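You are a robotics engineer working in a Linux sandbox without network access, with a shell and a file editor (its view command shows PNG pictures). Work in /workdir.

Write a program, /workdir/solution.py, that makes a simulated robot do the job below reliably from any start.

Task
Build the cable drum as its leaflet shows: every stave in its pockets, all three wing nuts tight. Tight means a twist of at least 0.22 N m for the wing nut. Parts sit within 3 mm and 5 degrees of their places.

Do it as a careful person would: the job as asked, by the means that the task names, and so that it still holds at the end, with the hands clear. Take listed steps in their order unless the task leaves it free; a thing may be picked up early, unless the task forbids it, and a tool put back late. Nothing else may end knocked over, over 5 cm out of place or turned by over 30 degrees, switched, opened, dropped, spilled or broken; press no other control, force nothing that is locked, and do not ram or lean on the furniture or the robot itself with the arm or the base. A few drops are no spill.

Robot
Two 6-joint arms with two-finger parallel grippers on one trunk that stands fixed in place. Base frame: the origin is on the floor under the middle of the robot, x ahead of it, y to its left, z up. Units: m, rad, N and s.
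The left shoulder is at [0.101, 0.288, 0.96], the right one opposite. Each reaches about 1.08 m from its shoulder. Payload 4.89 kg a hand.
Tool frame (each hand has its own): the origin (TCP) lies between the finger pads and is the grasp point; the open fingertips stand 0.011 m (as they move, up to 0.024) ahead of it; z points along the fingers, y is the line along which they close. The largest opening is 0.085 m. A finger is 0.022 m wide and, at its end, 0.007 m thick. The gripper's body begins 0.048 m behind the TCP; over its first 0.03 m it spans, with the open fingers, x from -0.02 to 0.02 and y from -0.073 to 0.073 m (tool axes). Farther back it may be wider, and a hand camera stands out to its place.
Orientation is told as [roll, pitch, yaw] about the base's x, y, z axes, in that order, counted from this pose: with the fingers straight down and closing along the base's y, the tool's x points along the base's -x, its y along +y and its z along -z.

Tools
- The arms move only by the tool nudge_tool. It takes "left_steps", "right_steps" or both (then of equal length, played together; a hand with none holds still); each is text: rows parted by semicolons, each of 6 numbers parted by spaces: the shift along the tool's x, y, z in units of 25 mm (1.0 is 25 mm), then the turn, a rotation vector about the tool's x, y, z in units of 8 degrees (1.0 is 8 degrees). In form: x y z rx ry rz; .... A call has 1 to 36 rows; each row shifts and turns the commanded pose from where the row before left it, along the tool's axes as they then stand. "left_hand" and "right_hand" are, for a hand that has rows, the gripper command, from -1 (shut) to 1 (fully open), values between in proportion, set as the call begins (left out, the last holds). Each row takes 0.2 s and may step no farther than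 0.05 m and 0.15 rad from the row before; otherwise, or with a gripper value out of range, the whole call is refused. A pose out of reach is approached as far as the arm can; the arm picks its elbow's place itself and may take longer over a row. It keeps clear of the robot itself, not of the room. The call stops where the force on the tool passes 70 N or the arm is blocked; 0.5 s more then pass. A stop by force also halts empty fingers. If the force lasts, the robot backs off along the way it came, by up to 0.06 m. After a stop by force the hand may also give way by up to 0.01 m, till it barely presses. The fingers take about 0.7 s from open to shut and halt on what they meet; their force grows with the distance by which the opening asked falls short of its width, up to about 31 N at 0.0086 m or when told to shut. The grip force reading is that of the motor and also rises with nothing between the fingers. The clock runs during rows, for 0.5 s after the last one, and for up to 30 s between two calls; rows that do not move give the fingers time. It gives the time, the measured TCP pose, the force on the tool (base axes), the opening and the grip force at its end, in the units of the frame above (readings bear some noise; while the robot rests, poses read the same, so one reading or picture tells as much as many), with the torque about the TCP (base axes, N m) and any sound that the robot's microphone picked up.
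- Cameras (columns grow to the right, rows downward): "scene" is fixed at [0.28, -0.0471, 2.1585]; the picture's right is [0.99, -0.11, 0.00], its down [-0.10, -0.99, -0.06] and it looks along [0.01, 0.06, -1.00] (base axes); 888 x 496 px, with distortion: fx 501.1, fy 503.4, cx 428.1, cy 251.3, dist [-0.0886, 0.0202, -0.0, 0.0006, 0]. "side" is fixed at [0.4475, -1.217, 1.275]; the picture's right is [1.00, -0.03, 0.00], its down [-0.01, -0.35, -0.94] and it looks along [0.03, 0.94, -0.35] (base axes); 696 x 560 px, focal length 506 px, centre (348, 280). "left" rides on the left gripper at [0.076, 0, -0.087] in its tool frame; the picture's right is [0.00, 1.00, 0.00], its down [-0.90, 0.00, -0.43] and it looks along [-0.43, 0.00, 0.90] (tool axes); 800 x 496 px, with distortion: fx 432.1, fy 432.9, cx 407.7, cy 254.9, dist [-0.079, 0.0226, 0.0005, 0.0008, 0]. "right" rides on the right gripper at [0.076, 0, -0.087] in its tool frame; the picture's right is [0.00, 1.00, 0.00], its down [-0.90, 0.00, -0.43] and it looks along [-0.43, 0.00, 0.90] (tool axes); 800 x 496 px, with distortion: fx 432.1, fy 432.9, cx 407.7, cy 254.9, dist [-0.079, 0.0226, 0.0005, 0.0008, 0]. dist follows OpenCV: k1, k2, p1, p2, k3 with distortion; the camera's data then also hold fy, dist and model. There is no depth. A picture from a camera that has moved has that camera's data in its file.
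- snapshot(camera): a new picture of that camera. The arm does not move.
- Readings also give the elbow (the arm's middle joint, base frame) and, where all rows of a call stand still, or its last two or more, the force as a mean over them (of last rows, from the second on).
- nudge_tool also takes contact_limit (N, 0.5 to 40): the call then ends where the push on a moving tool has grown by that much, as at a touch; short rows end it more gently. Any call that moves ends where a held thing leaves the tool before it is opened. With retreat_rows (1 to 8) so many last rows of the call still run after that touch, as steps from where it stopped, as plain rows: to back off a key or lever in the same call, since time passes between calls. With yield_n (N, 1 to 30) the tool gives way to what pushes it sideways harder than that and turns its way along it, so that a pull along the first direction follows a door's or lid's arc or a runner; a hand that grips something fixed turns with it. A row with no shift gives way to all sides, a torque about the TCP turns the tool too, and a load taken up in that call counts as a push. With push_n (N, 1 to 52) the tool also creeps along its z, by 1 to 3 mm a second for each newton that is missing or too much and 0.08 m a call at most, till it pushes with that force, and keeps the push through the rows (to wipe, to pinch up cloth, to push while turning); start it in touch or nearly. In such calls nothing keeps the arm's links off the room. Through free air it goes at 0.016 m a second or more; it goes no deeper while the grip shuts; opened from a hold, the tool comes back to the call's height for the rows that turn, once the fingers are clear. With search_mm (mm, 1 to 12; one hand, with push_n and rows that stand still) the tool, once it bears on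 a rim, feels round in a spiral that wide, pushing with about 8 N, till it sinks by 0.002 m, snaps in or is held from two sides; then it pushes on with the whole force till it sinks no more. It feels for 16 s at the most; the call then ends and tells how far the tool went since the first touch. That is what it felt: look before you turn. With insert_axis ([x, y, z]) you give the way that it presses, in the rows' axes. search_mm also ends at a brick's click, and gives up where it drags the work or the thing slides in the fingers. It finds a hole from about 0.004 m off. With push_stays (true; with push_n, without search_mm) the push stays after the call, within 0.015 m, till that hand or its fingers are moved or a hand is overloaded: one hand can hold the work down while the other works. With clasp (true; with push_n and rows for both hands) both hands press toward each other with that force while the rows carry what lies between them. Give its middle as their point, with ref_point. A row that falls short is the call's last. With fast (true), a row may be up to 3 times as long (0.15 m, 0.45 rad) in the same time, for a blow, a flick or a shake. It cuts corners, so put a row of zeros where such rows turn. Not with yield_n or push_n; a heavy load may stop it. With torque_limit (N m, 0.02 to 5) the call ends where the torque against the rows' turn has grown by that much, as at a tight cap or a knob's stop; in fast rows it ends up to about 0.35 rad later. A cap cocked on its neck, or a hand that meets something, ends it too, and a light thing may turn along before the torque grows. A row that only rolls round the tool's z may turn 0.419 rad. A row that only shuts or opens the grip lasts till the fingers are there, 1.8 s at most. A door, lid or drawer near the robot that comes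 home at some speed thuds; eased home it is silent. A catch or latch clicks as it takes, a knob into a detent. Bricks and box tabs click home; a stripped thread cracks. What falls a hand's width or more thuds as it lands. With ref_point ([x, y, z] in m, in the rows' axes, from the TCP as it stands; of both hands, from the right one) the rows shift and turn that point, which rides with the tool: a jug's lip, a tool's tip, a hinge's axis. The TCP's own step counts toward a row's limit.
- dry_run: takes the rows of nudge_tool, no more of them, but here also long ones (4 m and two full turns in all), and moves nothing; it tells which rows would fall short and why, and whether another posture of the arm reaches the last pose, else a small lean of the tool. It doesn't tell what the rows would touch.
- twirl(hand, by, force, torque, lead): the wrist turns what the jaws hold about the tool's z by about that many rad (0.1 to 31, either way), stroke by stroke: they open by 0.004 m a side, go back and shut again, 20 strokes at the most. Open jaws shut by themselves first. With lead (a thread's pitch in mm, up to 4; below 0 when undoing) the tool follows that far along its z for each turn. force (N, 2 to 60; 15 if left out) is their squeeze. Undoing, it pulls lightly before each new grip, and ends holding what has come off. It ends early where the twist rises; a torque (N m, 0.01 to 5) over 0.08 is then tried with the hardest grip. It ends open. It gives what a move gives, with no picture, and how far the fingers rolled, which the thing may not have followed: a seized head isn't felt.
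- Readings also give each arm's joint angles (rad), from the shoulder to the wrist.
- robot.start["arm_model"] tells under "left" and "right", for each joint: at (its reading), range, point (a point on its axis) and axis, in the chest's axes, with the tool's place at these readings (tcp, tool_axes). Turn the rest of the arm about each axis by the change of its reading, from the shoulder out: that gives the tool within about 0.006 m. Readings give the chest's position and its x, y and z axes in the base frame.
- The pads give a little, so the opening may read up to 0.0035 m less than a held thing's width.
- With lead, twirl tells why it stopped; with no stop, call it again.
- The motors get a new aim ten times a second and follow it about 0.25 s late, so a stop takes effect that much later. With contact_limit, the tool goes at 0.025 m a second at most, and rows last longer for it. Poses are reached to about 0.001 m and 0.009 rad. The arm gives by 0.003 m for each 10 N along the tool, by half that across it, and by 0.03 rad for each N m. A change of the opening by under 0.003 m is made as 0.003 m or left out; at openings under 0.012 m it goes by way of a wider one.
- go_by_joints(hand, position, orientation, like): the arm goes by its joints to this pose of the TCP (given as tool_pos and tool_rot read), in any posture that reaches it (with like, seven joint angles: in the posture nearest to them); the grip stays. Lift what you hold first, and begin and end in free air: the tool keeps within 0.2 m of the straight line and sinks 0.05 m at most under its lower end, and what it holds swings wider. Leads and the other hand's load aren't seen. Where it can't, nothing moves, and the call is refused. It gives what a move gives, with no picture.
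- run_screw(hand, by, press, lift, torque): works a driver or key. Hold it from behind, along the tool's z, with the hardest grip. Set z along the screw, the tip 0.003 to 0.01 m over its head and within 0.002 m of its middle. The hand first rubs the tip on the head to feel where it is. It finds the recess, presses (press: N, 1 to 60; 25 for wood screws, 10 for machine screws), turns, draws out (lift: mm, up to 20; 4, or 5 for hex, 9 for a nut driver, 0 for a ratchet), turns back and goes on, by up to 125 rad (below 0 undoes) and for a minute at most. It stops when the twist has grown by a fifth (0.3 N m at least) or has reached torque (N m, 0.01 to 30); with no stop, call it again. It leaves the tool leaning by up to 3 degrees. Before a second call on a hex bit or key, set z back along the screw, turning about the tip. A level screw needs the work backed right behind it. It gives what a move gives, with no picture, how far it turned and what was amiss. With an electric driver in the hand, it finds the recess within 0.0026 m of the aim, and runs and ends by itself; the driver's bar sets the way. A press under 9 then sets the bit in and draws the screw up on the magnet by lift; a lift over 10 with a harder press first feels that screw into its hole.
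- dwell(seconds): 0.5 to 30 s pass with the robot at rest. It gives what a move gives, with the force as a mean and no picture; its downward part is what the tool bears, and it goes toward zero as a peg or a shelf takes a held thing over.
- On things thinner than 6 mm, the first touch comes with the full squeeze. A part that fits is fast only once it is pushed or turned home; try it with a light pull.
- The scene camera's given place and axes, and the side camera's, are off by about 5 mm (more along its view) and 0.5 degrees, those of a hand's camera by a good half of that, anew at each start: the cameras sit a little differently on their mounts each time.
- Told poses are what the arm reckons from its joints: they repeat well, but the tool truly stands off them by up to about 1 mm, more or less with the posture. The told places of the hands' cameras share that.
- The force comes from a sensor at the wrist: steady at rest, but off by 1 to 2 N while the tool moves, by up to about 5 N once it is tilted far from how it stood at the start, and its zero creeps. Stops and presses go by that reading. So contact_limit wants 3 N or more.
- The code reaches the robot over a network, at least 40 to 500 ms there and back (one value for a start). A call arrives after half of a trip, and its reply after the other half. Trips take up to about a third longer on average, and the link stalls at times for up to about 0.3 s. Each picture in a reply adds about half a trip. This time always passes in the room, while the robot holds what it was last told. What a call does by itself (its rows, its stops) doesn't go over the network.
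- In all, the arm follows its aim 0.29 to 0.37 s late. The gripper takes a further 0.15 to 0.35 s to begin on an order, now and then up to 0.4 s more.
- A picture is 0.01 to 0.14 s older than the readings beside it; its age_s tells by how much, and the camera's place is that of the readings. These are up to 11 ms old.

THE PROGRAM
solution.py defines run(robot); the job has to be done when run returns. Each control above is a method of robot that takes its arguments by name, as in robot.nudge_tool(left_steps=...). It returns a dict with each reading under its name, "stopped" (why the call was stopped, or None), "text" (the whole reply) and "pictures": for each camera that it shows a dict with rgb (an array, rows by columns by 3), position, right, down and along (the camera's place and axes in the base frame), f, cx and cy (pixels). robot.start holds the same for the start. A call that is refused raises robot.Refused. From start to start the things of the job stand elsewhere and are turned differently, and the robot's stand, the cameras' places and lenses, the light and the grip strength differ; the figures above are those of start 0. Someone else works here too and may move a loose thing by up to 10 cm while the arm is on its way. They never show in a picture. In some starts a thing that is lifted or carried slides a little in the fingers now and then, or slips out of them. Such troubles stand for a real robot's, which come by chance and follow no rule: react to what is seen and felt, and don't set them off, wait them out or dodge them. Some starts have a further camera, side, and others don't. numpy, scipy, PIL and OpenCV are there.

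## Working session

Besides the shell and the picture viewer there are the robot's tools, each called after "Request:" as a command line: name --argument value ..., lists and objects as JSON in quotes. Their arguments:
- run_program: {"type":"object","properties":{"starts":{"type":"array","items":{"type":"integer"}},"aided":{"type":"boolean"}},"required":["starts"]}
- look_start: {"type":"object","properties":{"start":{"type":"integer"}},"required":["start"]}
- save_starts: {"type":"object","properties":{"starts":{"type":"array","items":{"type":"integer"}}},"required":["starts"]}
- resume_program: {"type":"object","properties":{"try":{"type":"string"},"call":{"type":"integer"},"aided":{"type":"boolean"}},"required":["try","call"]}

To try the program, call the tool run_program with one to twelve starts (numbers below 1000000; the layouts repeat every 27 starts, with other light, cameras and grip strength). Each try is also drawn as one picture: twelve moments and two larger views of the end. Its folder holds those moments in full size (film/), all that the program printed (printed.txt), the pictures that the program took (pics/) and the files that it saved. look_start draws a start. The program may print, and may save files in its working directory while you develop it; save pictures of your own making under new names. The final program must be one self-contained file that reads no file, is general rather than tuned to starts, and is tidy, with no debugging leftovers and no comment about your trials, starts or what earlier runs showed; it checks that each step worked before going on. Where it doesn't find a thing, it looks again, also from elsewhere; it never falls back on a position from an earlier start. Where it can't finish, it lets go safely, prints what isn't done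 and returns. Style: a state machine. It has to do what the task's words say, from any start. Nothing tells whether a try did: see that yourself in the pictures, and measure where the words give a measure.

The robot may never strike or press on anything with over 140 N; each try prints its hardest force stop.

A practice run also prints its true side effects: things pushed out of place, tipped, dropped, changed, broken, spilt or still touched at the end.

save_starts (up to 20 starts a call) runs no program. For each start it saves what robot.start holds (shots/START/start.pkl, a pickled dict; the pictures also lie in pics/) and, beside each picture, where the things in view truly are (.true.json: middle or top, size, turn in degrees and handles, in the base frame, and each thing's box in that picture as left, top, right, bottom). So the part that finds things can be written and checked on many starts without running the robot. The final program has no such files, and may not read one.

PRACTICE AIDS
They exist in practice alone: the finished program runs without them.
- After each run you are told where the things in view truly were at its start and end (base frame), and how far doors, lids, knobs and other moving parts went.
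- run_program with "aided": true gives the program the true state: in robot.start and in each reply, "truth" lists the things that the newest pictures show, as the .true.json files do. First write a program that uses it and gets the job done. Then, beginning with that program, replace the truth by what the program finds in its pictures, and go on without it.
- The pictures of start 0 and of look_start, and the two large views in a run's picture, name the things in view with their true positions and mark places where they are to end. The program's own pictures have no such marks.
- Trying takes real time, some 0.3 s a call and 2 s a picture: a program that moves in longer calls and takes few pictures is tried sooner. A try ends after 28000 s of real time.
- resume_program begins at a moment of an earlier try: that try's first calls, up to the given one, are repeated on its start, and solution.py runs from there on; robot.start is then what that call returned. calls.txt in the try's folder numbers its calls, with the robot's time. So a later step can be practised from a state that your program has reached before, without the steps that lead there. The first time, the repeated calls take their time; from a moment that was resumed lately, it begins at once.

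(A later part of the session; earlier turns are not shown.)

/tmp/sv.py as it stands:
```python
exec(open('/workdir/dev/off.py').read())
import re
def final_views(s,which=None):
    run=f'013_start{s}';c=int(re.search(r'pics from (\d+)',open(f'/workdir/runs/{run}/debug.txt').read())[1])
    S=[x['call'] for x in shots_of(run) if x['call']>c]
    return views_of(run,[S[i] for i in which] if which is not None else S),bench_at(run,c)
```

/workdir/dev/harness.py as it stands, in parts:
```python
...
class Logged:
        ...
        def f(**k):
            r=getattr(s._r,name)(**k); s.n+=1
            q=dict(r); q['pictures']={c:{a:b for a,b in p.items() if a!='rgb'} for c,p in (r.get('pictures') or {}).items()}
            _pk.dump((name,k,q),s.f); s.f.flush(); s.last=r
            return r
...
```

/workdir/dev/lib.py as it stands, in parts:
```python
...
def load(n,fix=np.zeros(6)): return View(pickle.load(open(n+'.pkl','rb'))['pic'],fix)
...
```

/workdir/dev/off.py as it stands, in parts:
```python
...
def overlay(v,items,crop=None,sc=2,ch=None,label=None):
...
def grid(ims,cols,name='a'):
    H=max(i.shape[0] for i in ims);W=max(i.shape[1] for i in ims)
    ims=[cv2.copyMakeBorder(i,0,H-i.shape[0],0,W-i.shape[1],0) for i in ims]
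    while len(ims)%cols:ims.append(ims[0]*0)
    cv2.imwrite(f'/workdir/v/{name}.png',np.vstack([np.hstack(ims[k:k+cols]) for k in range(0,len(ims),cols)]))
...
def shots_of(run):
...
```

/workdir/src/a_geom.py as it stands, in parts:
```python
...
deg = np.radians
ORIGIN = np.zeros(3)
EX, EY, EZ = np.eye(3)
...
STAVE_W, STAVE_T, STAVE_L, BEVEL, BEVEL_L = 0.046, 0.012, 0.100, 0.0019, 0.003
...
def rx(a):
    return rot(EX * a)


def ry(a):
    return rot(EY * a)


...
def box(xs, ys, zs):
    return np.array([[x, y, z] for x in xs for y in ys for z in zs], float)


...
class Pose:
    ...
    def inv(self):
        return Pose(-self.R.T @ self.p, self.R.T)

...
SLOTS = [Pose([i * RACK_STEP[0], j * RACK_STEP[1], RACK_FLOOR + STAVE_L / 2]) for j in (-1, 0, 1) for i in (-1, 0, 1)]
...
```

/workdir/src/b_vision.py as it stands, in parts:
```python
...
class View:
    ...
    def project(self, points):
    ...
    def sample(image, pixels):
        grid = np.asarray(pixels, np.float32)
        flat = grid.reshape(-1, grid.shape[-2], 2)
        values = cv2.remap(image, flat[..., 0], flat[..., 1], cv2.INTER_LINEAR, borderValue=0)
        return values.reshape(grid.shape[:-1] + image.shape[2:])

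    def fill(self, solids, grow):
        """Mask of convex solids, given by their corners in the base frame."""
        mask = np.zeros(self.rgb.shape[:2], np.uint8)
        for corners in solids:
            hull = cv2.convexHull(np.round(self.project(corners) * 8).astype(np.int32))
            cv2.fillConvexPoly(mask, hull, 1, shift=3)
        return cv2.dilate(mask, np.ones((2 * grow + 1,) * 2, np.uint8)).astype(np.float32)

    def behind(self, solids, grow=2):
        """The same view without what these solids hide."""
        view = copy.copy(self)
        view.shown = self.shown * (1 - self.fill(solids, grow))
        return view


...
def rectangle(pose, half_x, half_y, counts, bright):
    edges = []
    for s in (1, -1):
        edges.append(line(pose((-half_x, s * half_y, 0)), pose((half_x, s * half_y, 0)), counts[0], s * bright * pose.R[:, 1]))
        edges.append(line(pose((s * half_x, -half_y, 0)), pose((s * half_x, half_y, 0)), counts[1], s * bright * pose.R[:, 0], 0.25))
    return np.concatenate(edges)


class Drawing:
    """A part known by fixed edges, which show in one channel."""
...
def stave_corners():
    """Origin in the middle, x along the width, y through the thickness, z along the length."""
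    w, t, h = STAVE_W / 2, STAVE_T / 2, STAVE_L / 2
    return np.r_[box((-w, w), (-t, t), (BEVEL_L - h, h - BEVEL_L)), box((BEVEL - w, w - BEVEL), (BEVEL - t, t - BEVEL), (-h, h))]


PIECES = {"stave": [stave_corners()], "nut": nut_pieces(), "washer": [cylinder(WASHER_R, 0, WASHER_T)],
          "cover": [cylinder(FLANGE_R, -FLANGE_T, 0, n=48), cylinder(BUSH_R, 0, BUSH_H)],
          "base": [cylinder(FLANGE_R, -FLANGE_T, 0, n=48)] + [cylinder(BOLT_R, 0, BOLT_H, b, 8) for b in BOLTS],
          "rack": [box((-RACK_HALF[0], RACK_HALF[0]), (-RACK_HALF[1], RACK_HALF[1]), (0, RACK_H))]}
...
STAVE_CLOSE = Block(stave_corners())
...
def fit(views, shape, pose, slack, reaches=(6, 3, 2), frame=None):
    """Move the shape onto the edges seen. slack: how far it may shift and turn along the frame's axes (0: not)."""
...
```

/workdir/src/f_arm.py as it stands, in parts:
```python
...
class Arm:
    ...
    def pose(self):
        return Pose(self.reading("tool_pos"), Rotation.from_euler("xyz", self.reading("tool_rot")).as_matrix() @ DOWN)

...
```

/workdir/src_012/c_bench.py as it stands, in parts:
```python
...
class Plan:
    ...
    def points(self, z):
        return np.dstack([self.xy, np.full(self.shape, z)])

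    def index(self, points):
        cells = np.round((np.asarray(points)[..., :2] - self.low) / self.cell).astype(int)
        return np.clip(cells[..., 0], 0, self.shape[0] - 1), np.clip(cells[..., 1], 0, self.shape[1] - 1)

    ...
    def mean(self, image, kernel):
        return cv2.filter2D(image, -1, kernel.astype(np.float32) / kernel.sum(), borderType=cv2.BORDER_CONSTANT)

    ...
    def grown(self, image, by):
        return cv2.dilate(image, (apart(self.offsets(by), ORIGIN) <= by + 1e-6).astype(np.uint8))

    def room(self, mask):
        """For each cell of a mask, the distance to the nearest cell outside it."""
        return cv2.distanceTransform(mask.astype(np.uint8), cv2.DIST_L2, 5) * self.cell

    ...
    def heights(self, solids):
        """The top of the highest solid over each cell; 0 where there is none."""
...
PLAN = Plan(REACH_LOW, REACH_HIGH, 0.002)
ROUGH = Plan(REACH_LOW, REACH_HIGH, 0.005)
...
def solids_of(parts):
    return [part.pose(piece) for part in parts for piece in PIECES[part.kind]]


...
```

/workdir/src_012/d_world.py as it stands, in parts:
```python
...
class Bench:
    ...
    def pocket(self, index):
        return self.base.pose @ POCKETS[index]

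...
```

View /workdir/v/a.png

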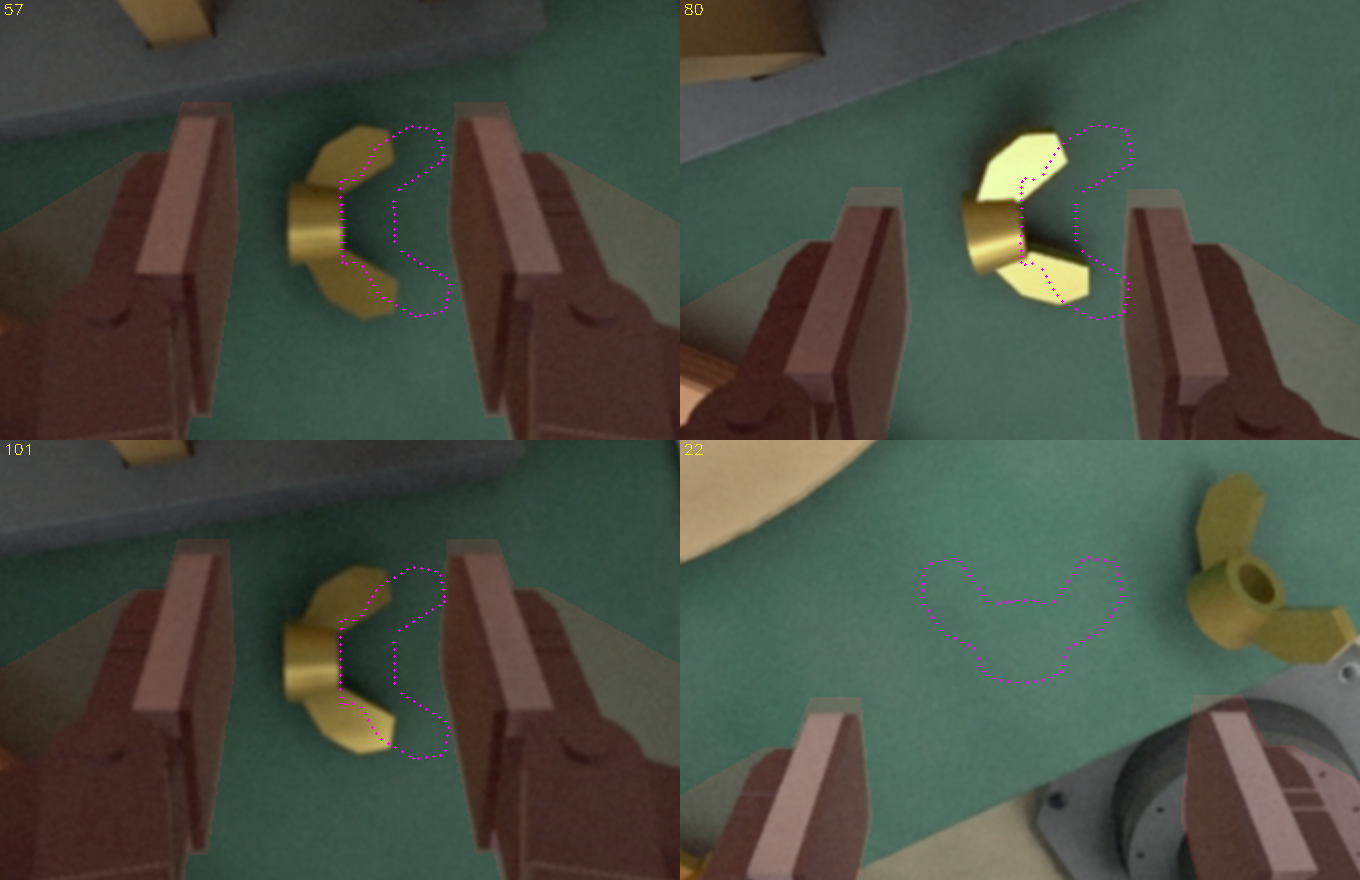

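```bash
cd /workdir; cat > /tmp/t5.py <<'E'
exec(open('/tmp/sv.py').read())
TR={}
for s in (13,14,16,17,18,19,20):
    run=f'013_start{s}';c=int(re.search(r'pics from (\d+)',open(f'/workdir/runs/{run}/debug.txt').read())[1])
    T={}
    for x in shots_of(run):
        if x['call']>c:
            for t in x['truth'] or []: T[t['name'],tuple(np.round(t['centre'],2))]=t
    TR[s]=list(T.values())
    print(s,[(t['centre'],t['tilt']) for t in T.values() if 'nut' in t['name']],'| W',[(t['centre'][2],t['tilt']) for t in T.values() if 'washer' in t['name']],'| S',[(t['centre'][2],t['tilt']) for t in T.values() if 'stave' in t['name'] and 'rack' not in t['name'] and t['tilt']>1])
pickle.dump(TR,open('runs/013_truth.pkl','wb'));print(set(t['name'] for t in TR[13]),TR[13][0])
P=np.concatenate(PIECES['nut']);h=ConvexHull(P);com=np.array([0,0,0.008])
seen=[]
for sx,eq in zip(h.simplices,h.equations):
    n=eq[:3];q=com-(eq@np.r_[com,1])*n;a,b,c=P[sx];w=np.linalg.lstsq(np.c_[b-a,c-a],q-a,rcond=None)[0]
    if w.min()>-1e-6 and w.sum()<1+1e-6: print(n.round(2),'h %.1f'%(-eq@np.r_[com,1]*1000))
v=final_views(18,[6])[0][0];u=final_views(14,[6])[0][0];w=final_views(13,[6])[0][0];x=final_views(19,[6])[0][0]
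ims=[]
for v in (v,u,w,x):
    c=v.project(np.array([0.81,0.11,0.78]));ims.append(overlay(v,[],(c[0]-290,c[1]-170,c[0]+270,c[1]+190),1,ch='is_amber'))
grid(ims,2)
E
python3 /tmp/t5.py
```

```text
13 [([0.871, 0.262, 0.77], 90), ([0.678, -0.125, 0.751], 72)] | W [(0.744, 0), (0.766, 0), (0.744, 0)] | S [(0.796, 9), (0.796, 9), (0.746, 90), (0.767, 98)]
14 [([0.708, -0.06, 0.763], 59), ([0.698, -0.037, 0.76], 134)] | W [(0.759, 0), (0.744, 0), (0.744, 0)] | S [(0.797, 12), (0.746, 90)]
16 [([0.727, 0.236, 0.75], 180), ([0.742, -0.023, 0.762], 119)] | W [(0.759, 0), (0.744, 0), (0.759, 0)] | S [(0.796, 9), (0.796, 9), (0.746, 90), (0.809, 24)]
17 [([0.722, -0.368, 0.793], 0), ([0.872, 0.404, 0.748], 90)] | W [(0.013, 90), (0.753, 90), (0.744, 0)] | S [(0.756, 96), (0.746, 90)]
18 [([0.777, -0.034, 0.762], 119), ([0.858, 0.074, 0.748], 90)] | W [(0.766, 0), (0.759, 0), (0.744, 0)] | S [(0.797, 14), (0.797, 12), (0.766, 75), (0.763, 75)]
19 [([0.673, 0.297, 0.748], 90), ([0.671, 0.003, 0.76], 113)] | W [(0.759, 0), (0.766, 0), (0.744, 0)] | S [(0.797, 4), (0.797, 11), (0.805, 9), (0.785, 90)]
20 [([0.67, 0.329, 0.748], 90), ([-0.158, 0.66, 0.007], 119)] | W [(0.744, 0), (0.744, 0), (0.759, 0)] | S [(0.746, 90)]
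{'drum stave', 'wing nut', 'thick washer', 'bolted drum flange', 'bushed drum flange'} {'name': 'bolted drum flange', 'centre': [0.746, -0.011, 0.806], 'size': [0.25, 0.25, 0.132], 'yaw': 60.0, 'tilt': 0, 'foot_top_z': [0.74, 0.872]}
[ 0.   -0.91  0.41] h 7.5
[ 0.07 -0.93  0.35] h 7.5
[-0.    0.91  0.41] h 7.5
[-0.07  0.93  0.35] h 7.5
[0.07 0.93 0.35] h 7.5
[ 0.76 -0.   -0.65] h 11.7
[-0.07 -0.93  0.35] h 7.5
[-0.73 -0.15 -0.67] h 11.6
[-0.68 -0.46 -0.57] h 11.5
[ 0.73 -0.15 -0.67] h 11.6
[ 0.68 -0.46 -0.57] h 11.5
[-0.76 -0.   -0.65] h 11.7
[ 0.73  0.15 -0.67] h 11.6
[ 0.68  0.46 -0.57] h 11.5
[-0.73  0.15 -0.67] h 11.6
[-0.68  0.46 -0.57] h 11.5
[-0.19 -0.97  0.13] h 7.3
[ 0.19 -0.97  0.13] h 7.3
[-0. -0.  1.] h 13.2
[-0. -0.  1.] h 13.2
[-0.19  0.97  0.13] h 7.3
[0.19 0.97 0.13] h 7.3
[ 0.  0. -1.] h 8.0
[ 0.  0. -1.] h 8.0
```

View /workdir/v/a.png

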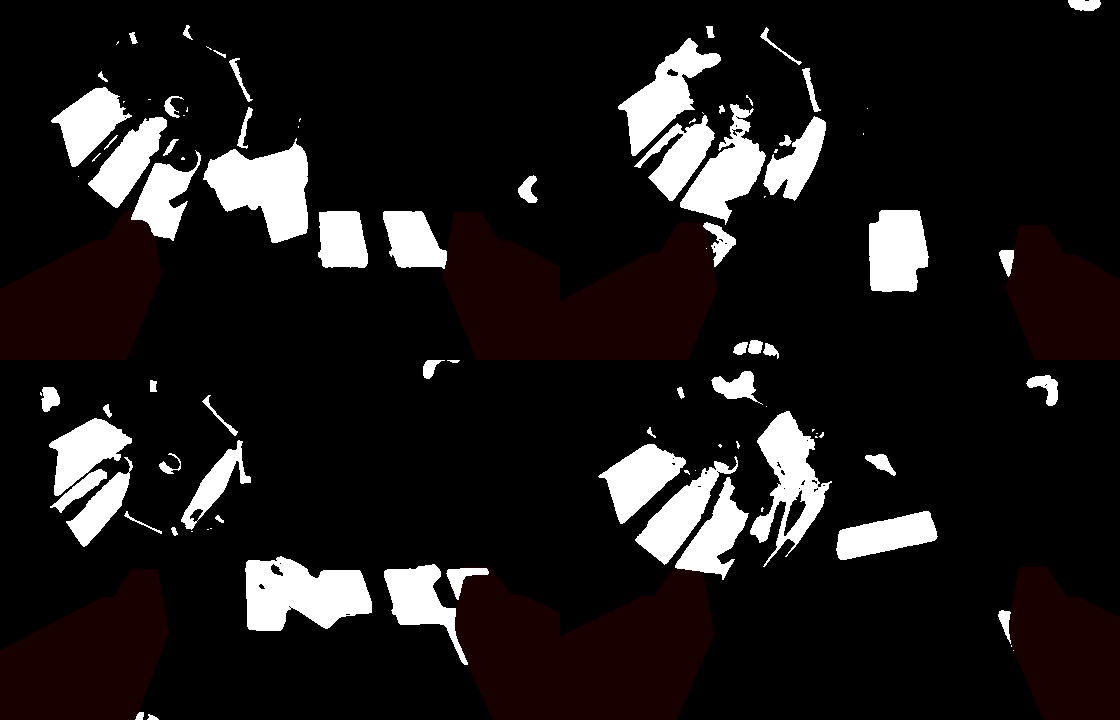

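```bash
cd /workdir; cat > /tmp/st.py <<'E'
exec(open('/tmp/sv.py').read())
TR=pickle.load(open('runs/013_truth.pkl','rb'))
STAVE_BODY=box((-0.0195,-0.007,0.007,0.0195),(-0.0035,0.0035),np.linspace(-0.046,0.046,7))
class Evidence:
    def __init__(self,views,flanges):
        self.views=views;self.maps=[]
        for view in views:
            rgb=cv2.GaussianBlur(view.rgb,(0,0),0.8)
            amber=np.clip((0.56-rgb[...,2]/(rgb[...,0]+1))*14,-1,1)
            self.maps.append((view.shown*np.where(view.images['is_warm']>0,np.where(view.fill(flanges,2)>0,amber,1),-2)).astype(np.float32))
    def explain(self,solids):
        for view,m in zip(self.views,self.maps): m[(view.fill(solids,2)>0)&(m>0)]=0
    def score(self,points):
        total=count=0
        for view,m in zip(self.views,self.maps):
            px=view.project(points);total=total+view.sample(m,px).mean(-1);count=count+view.sample(view.shown,px).mean(-1)
        return total/(count+0.5)
STAVE_TOP=Drawing("colour",[rectangle(Pose(EZ*(STAVE_L/2-0.0015)),STAVE_W/2-0.001,STAVE_T/2-0.001,(8,3),-1)])
def leaned(place,a): return place@Pose(-EZ*0.042)@Pose(ORIGIN,rx(a))@Pose(EZ*0.042)
E
cat > /tmp/t5.py <<'E'
exec(open('/tmp/st.py').read())
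for s in map(int,sys.argv[1:]):
    V,b=final_views(s,range(7));T=[t for t in TR[s] if t['name']=='drum stave']
    tb=[t for t in TR[s] if 'bolted' in t['name']][0];print('start',s,(np.array(tb['centre'][:2])-b.base.pose.p[:2])*1000)
    bolts=solids_of([b.base])[1:];V=[v.behind(bolts,1) for v in V]
    E=Evidence(V,[solids_of([b.base])[0],solids_of([b.cover])[0]])
    up=STAVE_BODY[STAVE_BODY[:,2]>-0.035]
    for name,pl in [('s%d'%i,b.rack.pose@x) for i,x in enumerate(SLOTS)]+[('p%d'%i,b.pocket(i)) for i in range(9)]:
        A=(-12,-8,-4,0,4,8,12);P=[leaned(pl,deg(a)) for a in A]
        ev=E.score(np.array([p(up) for p in P]))
        t=min(T,key=lambda t:np.linalg.norm(t['centre']-pl.p));d=pl.inv()(t['centre'])*1000
        there=np.linalg.norm(d)<11.5 and abs(d[2])<3
        if ev.max()>0.2 or there:
            F=[fit(V,STAVE_TOP,p,(0.001,0.001,0.001,0,0,0.02),(3,2)) for p in P]
            print(' ',name,'YES' if there else 'no ','%5.1f'%(-np.degrees(d[1]/42)),'ev',ev.round(2),'sup',np.array([f.support for f in F]).round(2))
E
python3 /tmp/t5.py 13 14 16 18 19
```

```text
start 13 [1.1314 1.1554]
  s2 YES   0.0 ev [0.71 0.77 0.88 0.88 0.8  0.58 0.32] sup [0.14 0.39 0.38 0.53 0.54 0.39 0.  ]
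  s3 YES  -7.0 ev [0.9  0.92 0.84 0.7  0.59 0.47 0.37] sup [0.34 0.45 0.1  0.47 0.16 0.16 0.06]
  s4 YES   0.6 ev [0.7  0.8  0.87 0.89 0.83 0.65 0.39] sup [0.18 0.38 0.3  0.41 0.52 0.4  0.06]
  s5 YES   8.2 ev [0.48 0.57 0.64 0.76 0.87 0.87 0.87] sup [0.08 0.05 0.05 0.36 0.32 0.59 0.44]
  p1 no  -33.0 ev [0.46 0.42 0.36 0.28 0.21 0.18 0.06] sup [0.16 0.15 0.08 0.1  0.11 0.21 0.03]
  p4 no  -25.4 ev [ 0.24  0.23  0.19  0.02 -0.1  -0.14 -0.06] sup [0.12 0.19 0.2  0.05 0.09 0.2  0.25]
  p5 YES  -1.6 ev [0.83 0.85 0.85 0.85 0.75 0.65 0.56] sup [0.17 0.24 0.33 0.52 0.17 0.36 0.09]
  p6 YES  -1.0 ev [0.76 0.81 0.85 0.89 0.77 0.62 0.5 ] sup [0.1  0.3  0.26 0.59 0.23 0.3  0.05]
start 14 [-0.3826  0.3738]
  s2 YES   2.1 ev [0.58 0.76 0.87 0.88 0.87 0.66 0.43] sup [0.12 0.41 0.52 0.59 0.65 0.38 0.01]
  s3 YES   2.2 ev [0.43 0.69 0.84 0.92 0.92 0.89 0.84] sup [0.14 0.25 0.43 0.36 0.46 0.55 0.24]
  p0 YES  -0.0 ev [0.8  0.83 0.86 0.89 0.83 0.68 0.53] sup [0.19 0.39 0.28 0.44 0.34 0.32 0.2 ]
  p4 no  -24.1 ev [0.4  0.42 0.34 0.27 0.14 0.15 0.12] sup [0.26 0.2  0.16 0.07 0.18 0.18 0.22]
  p5 YES  -0.1 ev [0.75 0.81 0.85 0.88 0.8  0.69 0.58] sup [0.26 0.31 0.36 0.44 0.25 0.43 0.09]
  p6 YES  -2.0 ev [0.87 0.89 0.89 0.9  0.74 0.56 0.41] sup [0.1  0.23 0.29 0.64 0.25 0.52 0.15]
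  p7 YES  -0.7 ev [0.79 0.8  0.83 0.85 0.67 0.42 0.25] sup [0.18 0.32 0.47 0.7  0.21 0.43 0.1 ]
  p8 YES -13.1 ev [ 0.81  0.71  0.54  0.31  0.08 -0.05 -0.15] sup [0.38 0.18 0.29 0.14 0.08 0.12 0.09]
start 16 [0.8661 0.0778]
  s2 YES   2.8 ev [0.62 0.77 0.86 0.88 0.84 0.66 0.39] sup [0.24 0.2  0.5  0.53 0.83 0.44 0.07]
  s3 YES  10.2 ev [0.45 0.62 0.71 0.8  0.86 0.91 0.91] sup [0.13 0.18 0.1  0.13 0.4  0.45 0.41]
  s4 YES  -5.7 ev [0.84 0.9  0.9  0.89 0.84 0.7  0.48] sup [0.25 0.5  0.24 0.29 0.23 0.24 0.32]
  s5 YES   2.8 ev [0.52 0.71 0.84 0.87 0.81 0.71 0.56] sup [0.24 0.26 0.44 0.55 0.74 0.44 0.21]
  p5 YES  -0.3 ev [0.79 0.82 0.87 0.89 0.76 0.61 0.5 ] sup [0.19 0.38 0.23 0.61 0.38 0.25 0.16]
  p6 YES   0.5 ev [0.86 0.88 0.9  0.91 0.68 0.43 0.26] sup [0.12 0.17 0.14 0.66 0.24 0.36 0.11]
  p7 YES   0.9 ev [0.82 0.85 0.9  0.9  0.73 0.52 0.29] sup [0.24 0.41 0.32 0.65 0.22 0.42 0.12]
start 18 [-0.9826  0.5678]
  s2 YES  -0.7 ev [0.65 0.78 0.87 0.87 0.79 0.6  0.34] sup [0.15 0.45 0.29 0.48 0.41 0.42 0.12]
  s3 YES  -0.7 ev [0.82 0.87 0.91 0.91 0.8  0.59 0.32] sup [0.14 0.38 0.28 0.47 0.31 0.4  0.1 ]
  s4 YES  -0.7 ev [0.62 0.76 0.88 0.89 0.81 0.57 0.36] sup [0.24 0.34 0.42 0.42 0.17 0.43 0.19]
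  p0 no  -34.1 ev [0.13 0.17 0.24 0.27 0.24 0.17 0.1 ] sup [0.27 0.27 0.2  0.26 0.17 0.24 0.26]
  p5 YES  -1.2 ev [0.78 0.81 0.87 0.88 0.8  0.69 0.57] sup [0.18 0.3  0.36 0.48 0.38 0.36 0.18]
  p6 YES  -2.7 ev [0.85 0.89 0.91 0.9  0.77 0.57 0.38] sup [0.2  0.26 0.2  0.6  0.17 0.19 0.11]
  p7 YES  11.8 ev [0.72 0.69 0.7  0.76 0.82 0.87 0.89] sup [0.26 0.2  0.22 0.16 0.26 0.3  0.39]
  p8 YES -14.1 ev [0.84 0.86 0.81 0.73 0.62 0.5  0.39] sup [0.63 0.22 0.28 0.19 0.18 0.22 0.14]
start 19 [0.3812 0.6832]
  s2 YES   2.2 ev [0.64 0.77 0.88 0.88 0.81 0.61 0.34] sup [0.11 0.23 0.23 0.56 0.54 0.37 0.07]
  s6 no   -6.4 ev [ 0.49  0.23 -0.11 -0.45 -0.69 -0.85 -0.95] sup [0.14 0.15 0.25 0.28 0.15 0.24 0.08]
  p0 YES  -2.9 ev [0.85 0.84 0.83 0.8  0.74 0.7  0.72] sup [0.59 0.2  0.57 0.14 0.34 0.16 0.19]
  p1 YES  -0.5 ev [0.8  0.81 0.84 0.86 0.8  0.77 0.69] sup [0.13 0.49 0.33 0.71 0.31 0.19 0.09]
  p2 no  -25.3 ev [0.13 0.16 0.19 0.17 0.16 0.19 0.2 ] sup [0.28 0.3  0.23 0.32 0.29 0.18 0.16]
  p5 YES  -2.5 ev [0.78 0.83 0.87 0.88 0.8  0.68 0.57] sup [0.22 0.33 0.15 0.47 0.28 0.12 0.17]
  p6 YES  -0.7 ev [0.89 0.9  0.9  0.9  0.74 0.49 0.29] sup [0.19 0.23 0.23 0.59 0.29 0.42 0.07]
  p7 YES  -0.6 ev [0.78 0.81 0.83 0.83 0.68 0.41 0.23] sup [0.21 0.37 0.28 0.64 0.14 0.2  0.06]
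  p8 YES -11.0 ev [0.8  0.77 0.64 0.5  0.43 0.39 0.27] sup [0.47 0.17 0.3  0.13 0.18 0.19 0.09]
```

```bash
cd /workdir; cat >> /tmp/st.py <<'E'
def evolve(score,p,R,shift,turn,keep=60,brood=16):
    rng=np.random.default_rng(0)
    value=score(p,R)
    order=np.argsort(-value)[:keep]
    p,R,value=p[order],R[order],value[order]
    for scale in np.geomspace(1,0.06,24):
        ps=np.repeat(p,brood,0)+rng.normal(0,shift*scale,(keep*brood,3))
        Rs=Rotation.from_rotvec(rng.normal(0,turn*scale,(keep*brood,3))).as_matrix()@np.repeat(R,brood,0)
        values=score(ps,Rs)
        best=values.reshape(keep,brood).argmax(1)+np.arange(keep)*brood
        better=values[best]>value
        p[better],R[better],value[better]=ps[best[better]],Rs[best[better]],values[best[better]]
    return [(value[i],Pose(p[i],R[i])) for i in np.argsort(-value)]
def placed(p,R,points): return points@R.transpose(0,2,1)+p[:,None]
def stray(E,b,floor,region):
    rng=np.random.default_rng(1)
    cells=np.concatenate([ROUGH.points(z)[region] for z in b.z+np.arange(0.006,0.125,0.008)])
    cells=cells[cells[:,2]>floor[PLAN.index(cells)]]
    value=np.concatenate([E.score(c[:,None]) for c in np.array_split(cells,len(cells)//20000+1)])
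    cells=cells[value>0.35]
    if len(cells)<10: return []
    p=cells[rng.integers(len(cells),size=12000)]
    R=Rotation.random(len(p),random_state=rng).as_matrix()
    yaw=Rotation.from_euler('z',rng.uniform(0,np.pi,(len(p),1))).as_matrix()
    for k,att in enumerate((np.eye(3),rx(np.pi/2),ry(np.pi/2))): R[k::6]=yaw[k::6]@att
    def score(p,R):
        pts=placed(p,R,STAVE_BODY)
        return E.score(pts)-30*np.maximum(floor[PLAN.index(pts)]-pts[...,2],0).mean(1)*3-0.5*(p[:,2]-b.z)
    return evolve(score,p,R,0.008,0.25)
E
cat > /tmp/t5.py <<'E'
exec(open('/tmp/st.py').read())
for s in map(int,sys.argv[1:]):
    V,b=final_views(s,range(7));T=[t for t in TR[s] if t['name']=='drum stave']
    V0=V;bolts=solids_of([b.base])[1:];V=[v.behind(bolts,1) for v in V]
    fl=[solids_of([b.base])[0],solids_of([b.cover])[0]]
    E=Evidence(V,fl)
    up=STAVE_BODY[STAVE_BODY[:,2]>-0.035];found=[]
    for pl,a in [(b.rack.pose@x,9) for x in SLOTS]+[(b.pocket(i),12.5) for i in range(9)]:
        P=[leaned(pl,deg(k*a)) for k in(0,-1,1)]
        ev=E.score(np.array([p(up) for p in P]))
        if ev.max()>0.7:
            F=[fit(V,STAVE_TOP,p,(0.001,0.001,0.001,0,0,0.02),(3,2)) for p in P]
            found.append(P[np.argmax(ev+0.3*np.array([f.support for f in F])+(0.03,0,0))])
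    for p in found: E.explain([p(stave_corners())])
    floor=np.maximum(b.z,PLAN.heights(fl+solids_of([b.rack])))
    bulky=PLAN.grown((PLAN.room(b.clutter>0)>0.03).astype(np.uint8),0.04)
    region=(b.table&(bulky==0))[PLAN.index(ROUGH.xy)]
    print('start',s,len(found))
    for k in range(9-len(found)):
        t0=time.time();C=stray(E,b,floor,region)
        if not C: print('none');break
        Vh=[v.behind([p(stave_corners()) for p in found],0) for v in V]
        D=[]
        for val,p in C:
            if all(np.linalg.norm(p.p-q.p)>0.004 or np.abs(np.abs(p.R.T@q.R).diagonal()).min()<0.99 for _,q in D): D.append((val,p))
        D=D[:8];F=[fit(Vh,STAVE_CLOSE,p,(0.003,)*3+(0.06,)*3,(5,3,2)) for _,p in D]
        ev=E.score(np.array([f.pose(STAVE_BODY) for f in F]))
        i=np.argmax(ev+np.array([f.support for f in F]));f=F[i]
        t=min(T,key=lambda t:np.linalg.norm(t['centre']-f.pose.p))
        print('  val',np.round([d[0] for d in D],2),'sup',np.round([f.support for f in F],2),'pick',i,'ev %.2f'%ev[i],'err',((f.pose.p-t['centre'])*1000).round(1),'tilt %.0f'%np.degrees(f.pose.lean),t['tilt'],'%.1fs'%(time.time()-t0))
        found.append(f.pose);E.explain([f.pose(stave_corners())])
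    v=V0[6];c=v.project(np.array([0.81,0.08,0.78]))
    globals().setdefault('ims',[]).append(overlay(v,[(STAVE_CLOSE,p) for p in found],(c[0]-260,c[1]-150,c[0]+240,c[1]+170),1.3,label=s))
grid(ims,2)
E
python3 /tmp/t5.py 13 14 16 17 18 19 20
```

```text
start 13 6
  val [0.87 0.87 0.85 0.85 0.83 0.82 0.73 0.66] sup [0.53 0.53 0.21 0.4  0.2  0.16 0.21 0.29] pick 1 ev 0.86 err [ 0.6 -1.1 -0.3] tilt 89 90 1.4s
  val [0.85 0.66 0.66 0.65 0.65 0.65 0.65 0.65] sup [0.51 0.05 0.   0.08 0.13 0.12 0.05 0.09] pick 0 ev 0.86 err [ 0.4  0.1 -0. ] tilt 0 0 1.3s
  val [0.86 0.66 0.66 0.65 0.65 0.65 0.65 0.65] sup [0.22 0.1  0.11 0.08 0.11 0.04 0.05 0.04] pick 0 ev 0.83 err [ 155.4 -178.    53.5] tilt 38 90 1.4s
start 14 7
  val [0.91 0.66 0.66 0.65 0.65 0.65 0.65 0.65] sup [0.71 0.33 0.25 0.28 0.16 0.34 0.11 0.14] pick 0 ev 0.91 err [ 0.3  0.5 -0.3] tilt 90 90 1.3s
  val [0.66 0.66 0.66 0.66 0.66 0.66 0.65 0.65] sup [0.29 0.28 0.28 0.26 0.37 0.15 0.19 0.22] pick 2 ev 0.67 err [386.4  99.3 -32.9] tilt 85 0 1.3s
start 16 7
  val [0.81 0.65 0.65 0.65 0.65 0.65 0.65 0.65] sup [0.31 0.27 0.17 0.21 0.16 0.14 0.2  0.15] pick 0 ev 0.83 err [-3.8 -8.7  9.9] tilt 88 90 1.4s
  val [0.65 0.65 0.65 0.65 0.65 0.65 0.65 0.65] sup [0.2  0.26 0.35 0.18 0.12 0.19 0.23 0.28] pick 2 ev 0.64 err [385.7 105.1 -22.9] tilt 58 0 1.2s
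start 17 7
  val [0.9  0.82 0.81 0.81 0.81 0.81 0.81 0.81] sup [0.47 0.31 0.22 0.17 0.18 0.2  0.29 0.2 ] pick 0 ev 0.88 err [0.7 1.3 3.4] tilt 89 90 1.4s
  val [0.84 0.81 0.81 0.81 0.81 0.81 0.81 0.81] sup [0.7  0.14 0.21 0.21 0.23 0.28 0.2  0.19] pick 0 ev 0.84 err [-0.9  0.4  0.1] tilt 84 96 1.3s
start 18 7
  val [0.88 0.88 0.88 0.86 0.86 0.86 0.86 0.86] sup [0.25 0.24 0.3  0.48 0.25 0.31 0.23 0.24] pick 3 ev 0.86 err [-19.9  -2.8   6.5] tilt 76 75 1.3s
  val [0.65 0.65 0.65 0.65 0.65 0.65 0.65 0.65] sup [0.26 0.29 0.2  0.24 0.24 0.18 0.18 0.21] pick 0 ev 0.65 err [391.3 113.9 -32.6] tilt 68 0 1.2s
start 19 7
  val [0.65 0.65 0.65 0.65 0.65 0.65 0.65 0.65] sup [0.4  0.2  0.17 0.14 0.15 0.27 0.21 0.25] pick 0 ev 0.55 err [372.8 129.5 -24.6] tilt 73 0 1.3s
  val [0.87 0.83 0.64 0.64 0.64 0.64 0.63 0.63] sup [0.57 0.24 0.2  0.19 0.25 0.17 0.33 0.37] pick 0 ev 0.88 err [-1.4 -1.4  0.8] tilt 88 90 1.2s
start 20 7
  val [0.9  0.81 0.66 0.66 0.65 0.65 0.65 0.65] sup [0.63 0.21 0.04 0.14 0.12 0.15 0.06 0.12] pick 0 ev 0.88 err [ 1.4  1.2 -0.9] tilt 89 90 1.3s
  val [0.7  0.66 0.66 0.66 0.65 0.65 0.65 0.65] sup [0.17 0.1  0.12 0.19 0.1  0.12 0.11 0.08] pick 0 ev 0.72 err [ 223.8 -138.1   54.6] tilt 37 0 1.2s
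```

```bash
cd /workdir; python3 - <<'E'
s=open('/tmp/st.py').read()
s=s.replace("return total/(count+0.5)","return total/np.maximum(count,3)")
s=s.replace("-0.5*(p[:,2]-b.z)","-0.5*(p[:,2]-b.z)-2*(~region[ROUGH.index(pts)]).mean(1)").replace("cells[value>0.35]","cells[value>0.3]")
open('/tmp/st.py','w').write(s)
s=open('/tmp/t5.py').read()
s=s.replace("ev.max()>0.7","ev.max()>0.72").replace("F=[fit(Vh","F=[fit(Vh")
s+="\ncv2.imwrite('v/b.png',np.dstack([b.table*100,(b.clutter>0)*150,bulky*150]).astype(np.uint8))"
open('/tmp/t5.py','w').write(s)
E
python3 /tmp/t5.py 13 14 16 18 19 20
```

```text
start 13 6
  val [0.97 0.97 0.94 0.94 0.94 0.93 0.93 0.93] sup [0.51 0.55 0.53 0.53 0.52 0.27 0.22 0.23] pick 1 ev 0.98 err [0.1 0.1 0.3] tilt 0 0 1.4s
  val [0.95 0.94 0.94 0.93 0.92 0.92 0.91 0.9 ] sup [0.53 0.53 0.54 0.32 0.24 0.24 0.19 0.21] pick 2 ev 0.93 err [ 0.6 -1.1 -0.3] tilt 89 90 1.3s
  val [0.81 0.8  0.69 0.68 0.68 0.67 0.67 0.65] sup [0.19 0.18 0.23 0.2  0.13 0.22 0.19 0.28] pick 0 ev 0.81 err [  87.9 -179.8  118.1] tilt 55 90 1.3s
start 14 7
  val [1.   1.   1.   0.98 0.95 0.91 0.88 0.76] sup [0.71 0.71 0.71 0.41 0.27 0.4  0.22 0.25] pick 2 ev 1.00 err [ 0.3  0.5 -0.3] tilt 90 90 1.4s
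  val [0.64 0.63 0.61 0.61 0.61 0.61 0.61 0.61] sup [0.18 0.21 0.2  0.21 0.25 0.24 0.2  0.23] pick 5 ev 0.63 err [-34.4 -28.3  -2.1] tilt 26 12 1.3s
start 16 7
  val [1.   0.99 0.99 0.99 0.94 0.91 0.65 0.64] sup [0.7  0.49 0.33 0.32 0.33 0.27 0.21 0.24] pick 0 ev 1.00 err [-0.6  0.4 -0.7] tilt 90 90 1.3s
  val [0.65 0.65 0.65 0.65 0.65 0.64 0.64 0.64] sup [0.23 0.19 0.17 0.23 0.26 0.27 0.26 0.23] pick 6 ev 0.66 err [-28.6  50.1   5. ] tilt 27 0 1.3s
start 18 7
  val [0.96 0.96 0.96 0.96 0.95 0.95 0.95 0.95] sup [0.27 0.2  0.24 0.32 0.29 0.28 0.23 0.25] pick 3 ev 0.94 err [-12.2  -0.5   9.3] tilt 68 75 1.3s
  val [0.82 0.81 0.78 0.66 0.62 0.6  0.58 0.55] sup [0.25 0.17 0.26 0.23 0.18 0.23 0.25 0.27] pick 2 ev 0.82 err [ 166.6 -131.3   71.8] tilt 49 14 1.2s
start 19 7
  val [0.96 0.95 0.75 0.74 0.7  0.7  0.69 0.68] sup [0.61 0.57 0.21 0.21 0.29 0.2  0.18 0.16] pick 0 ev 0.96 err [-1.4 -1.2  0.9] tilt 89 90 1.3s
  val [0.7  0.69 0.69 0.69 0.68 0.68 0.68 0.67] sup [0.21 0.23 0.27 0.17 0.2  0.24 0.2  0.22] pick 2 ev 0.71 err [-8.8 58.  19.7] tilt 26 0 1.3s
start 20 7
  val [0.98 0.97 0.97 0.97 0.96 0.93 0.91 0.91] sup [0.67 0.77 0.38 0.38 0.31 0.39 0.19 0.18] pick 1 ev 1.00 err [ 0.1  0.6 -1.2] tilt 0 0 1.3s
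  val [0.81 0.8  0.78 0.73 0.71 0.68 0.66 0.66] sup [0.23 0.25 0.18 0.18 0.19 0.2  0.19 0.19] pick 0 ev 0.76 err [-2.7  6.6  5.2] tilt 88 90 1.2s
```

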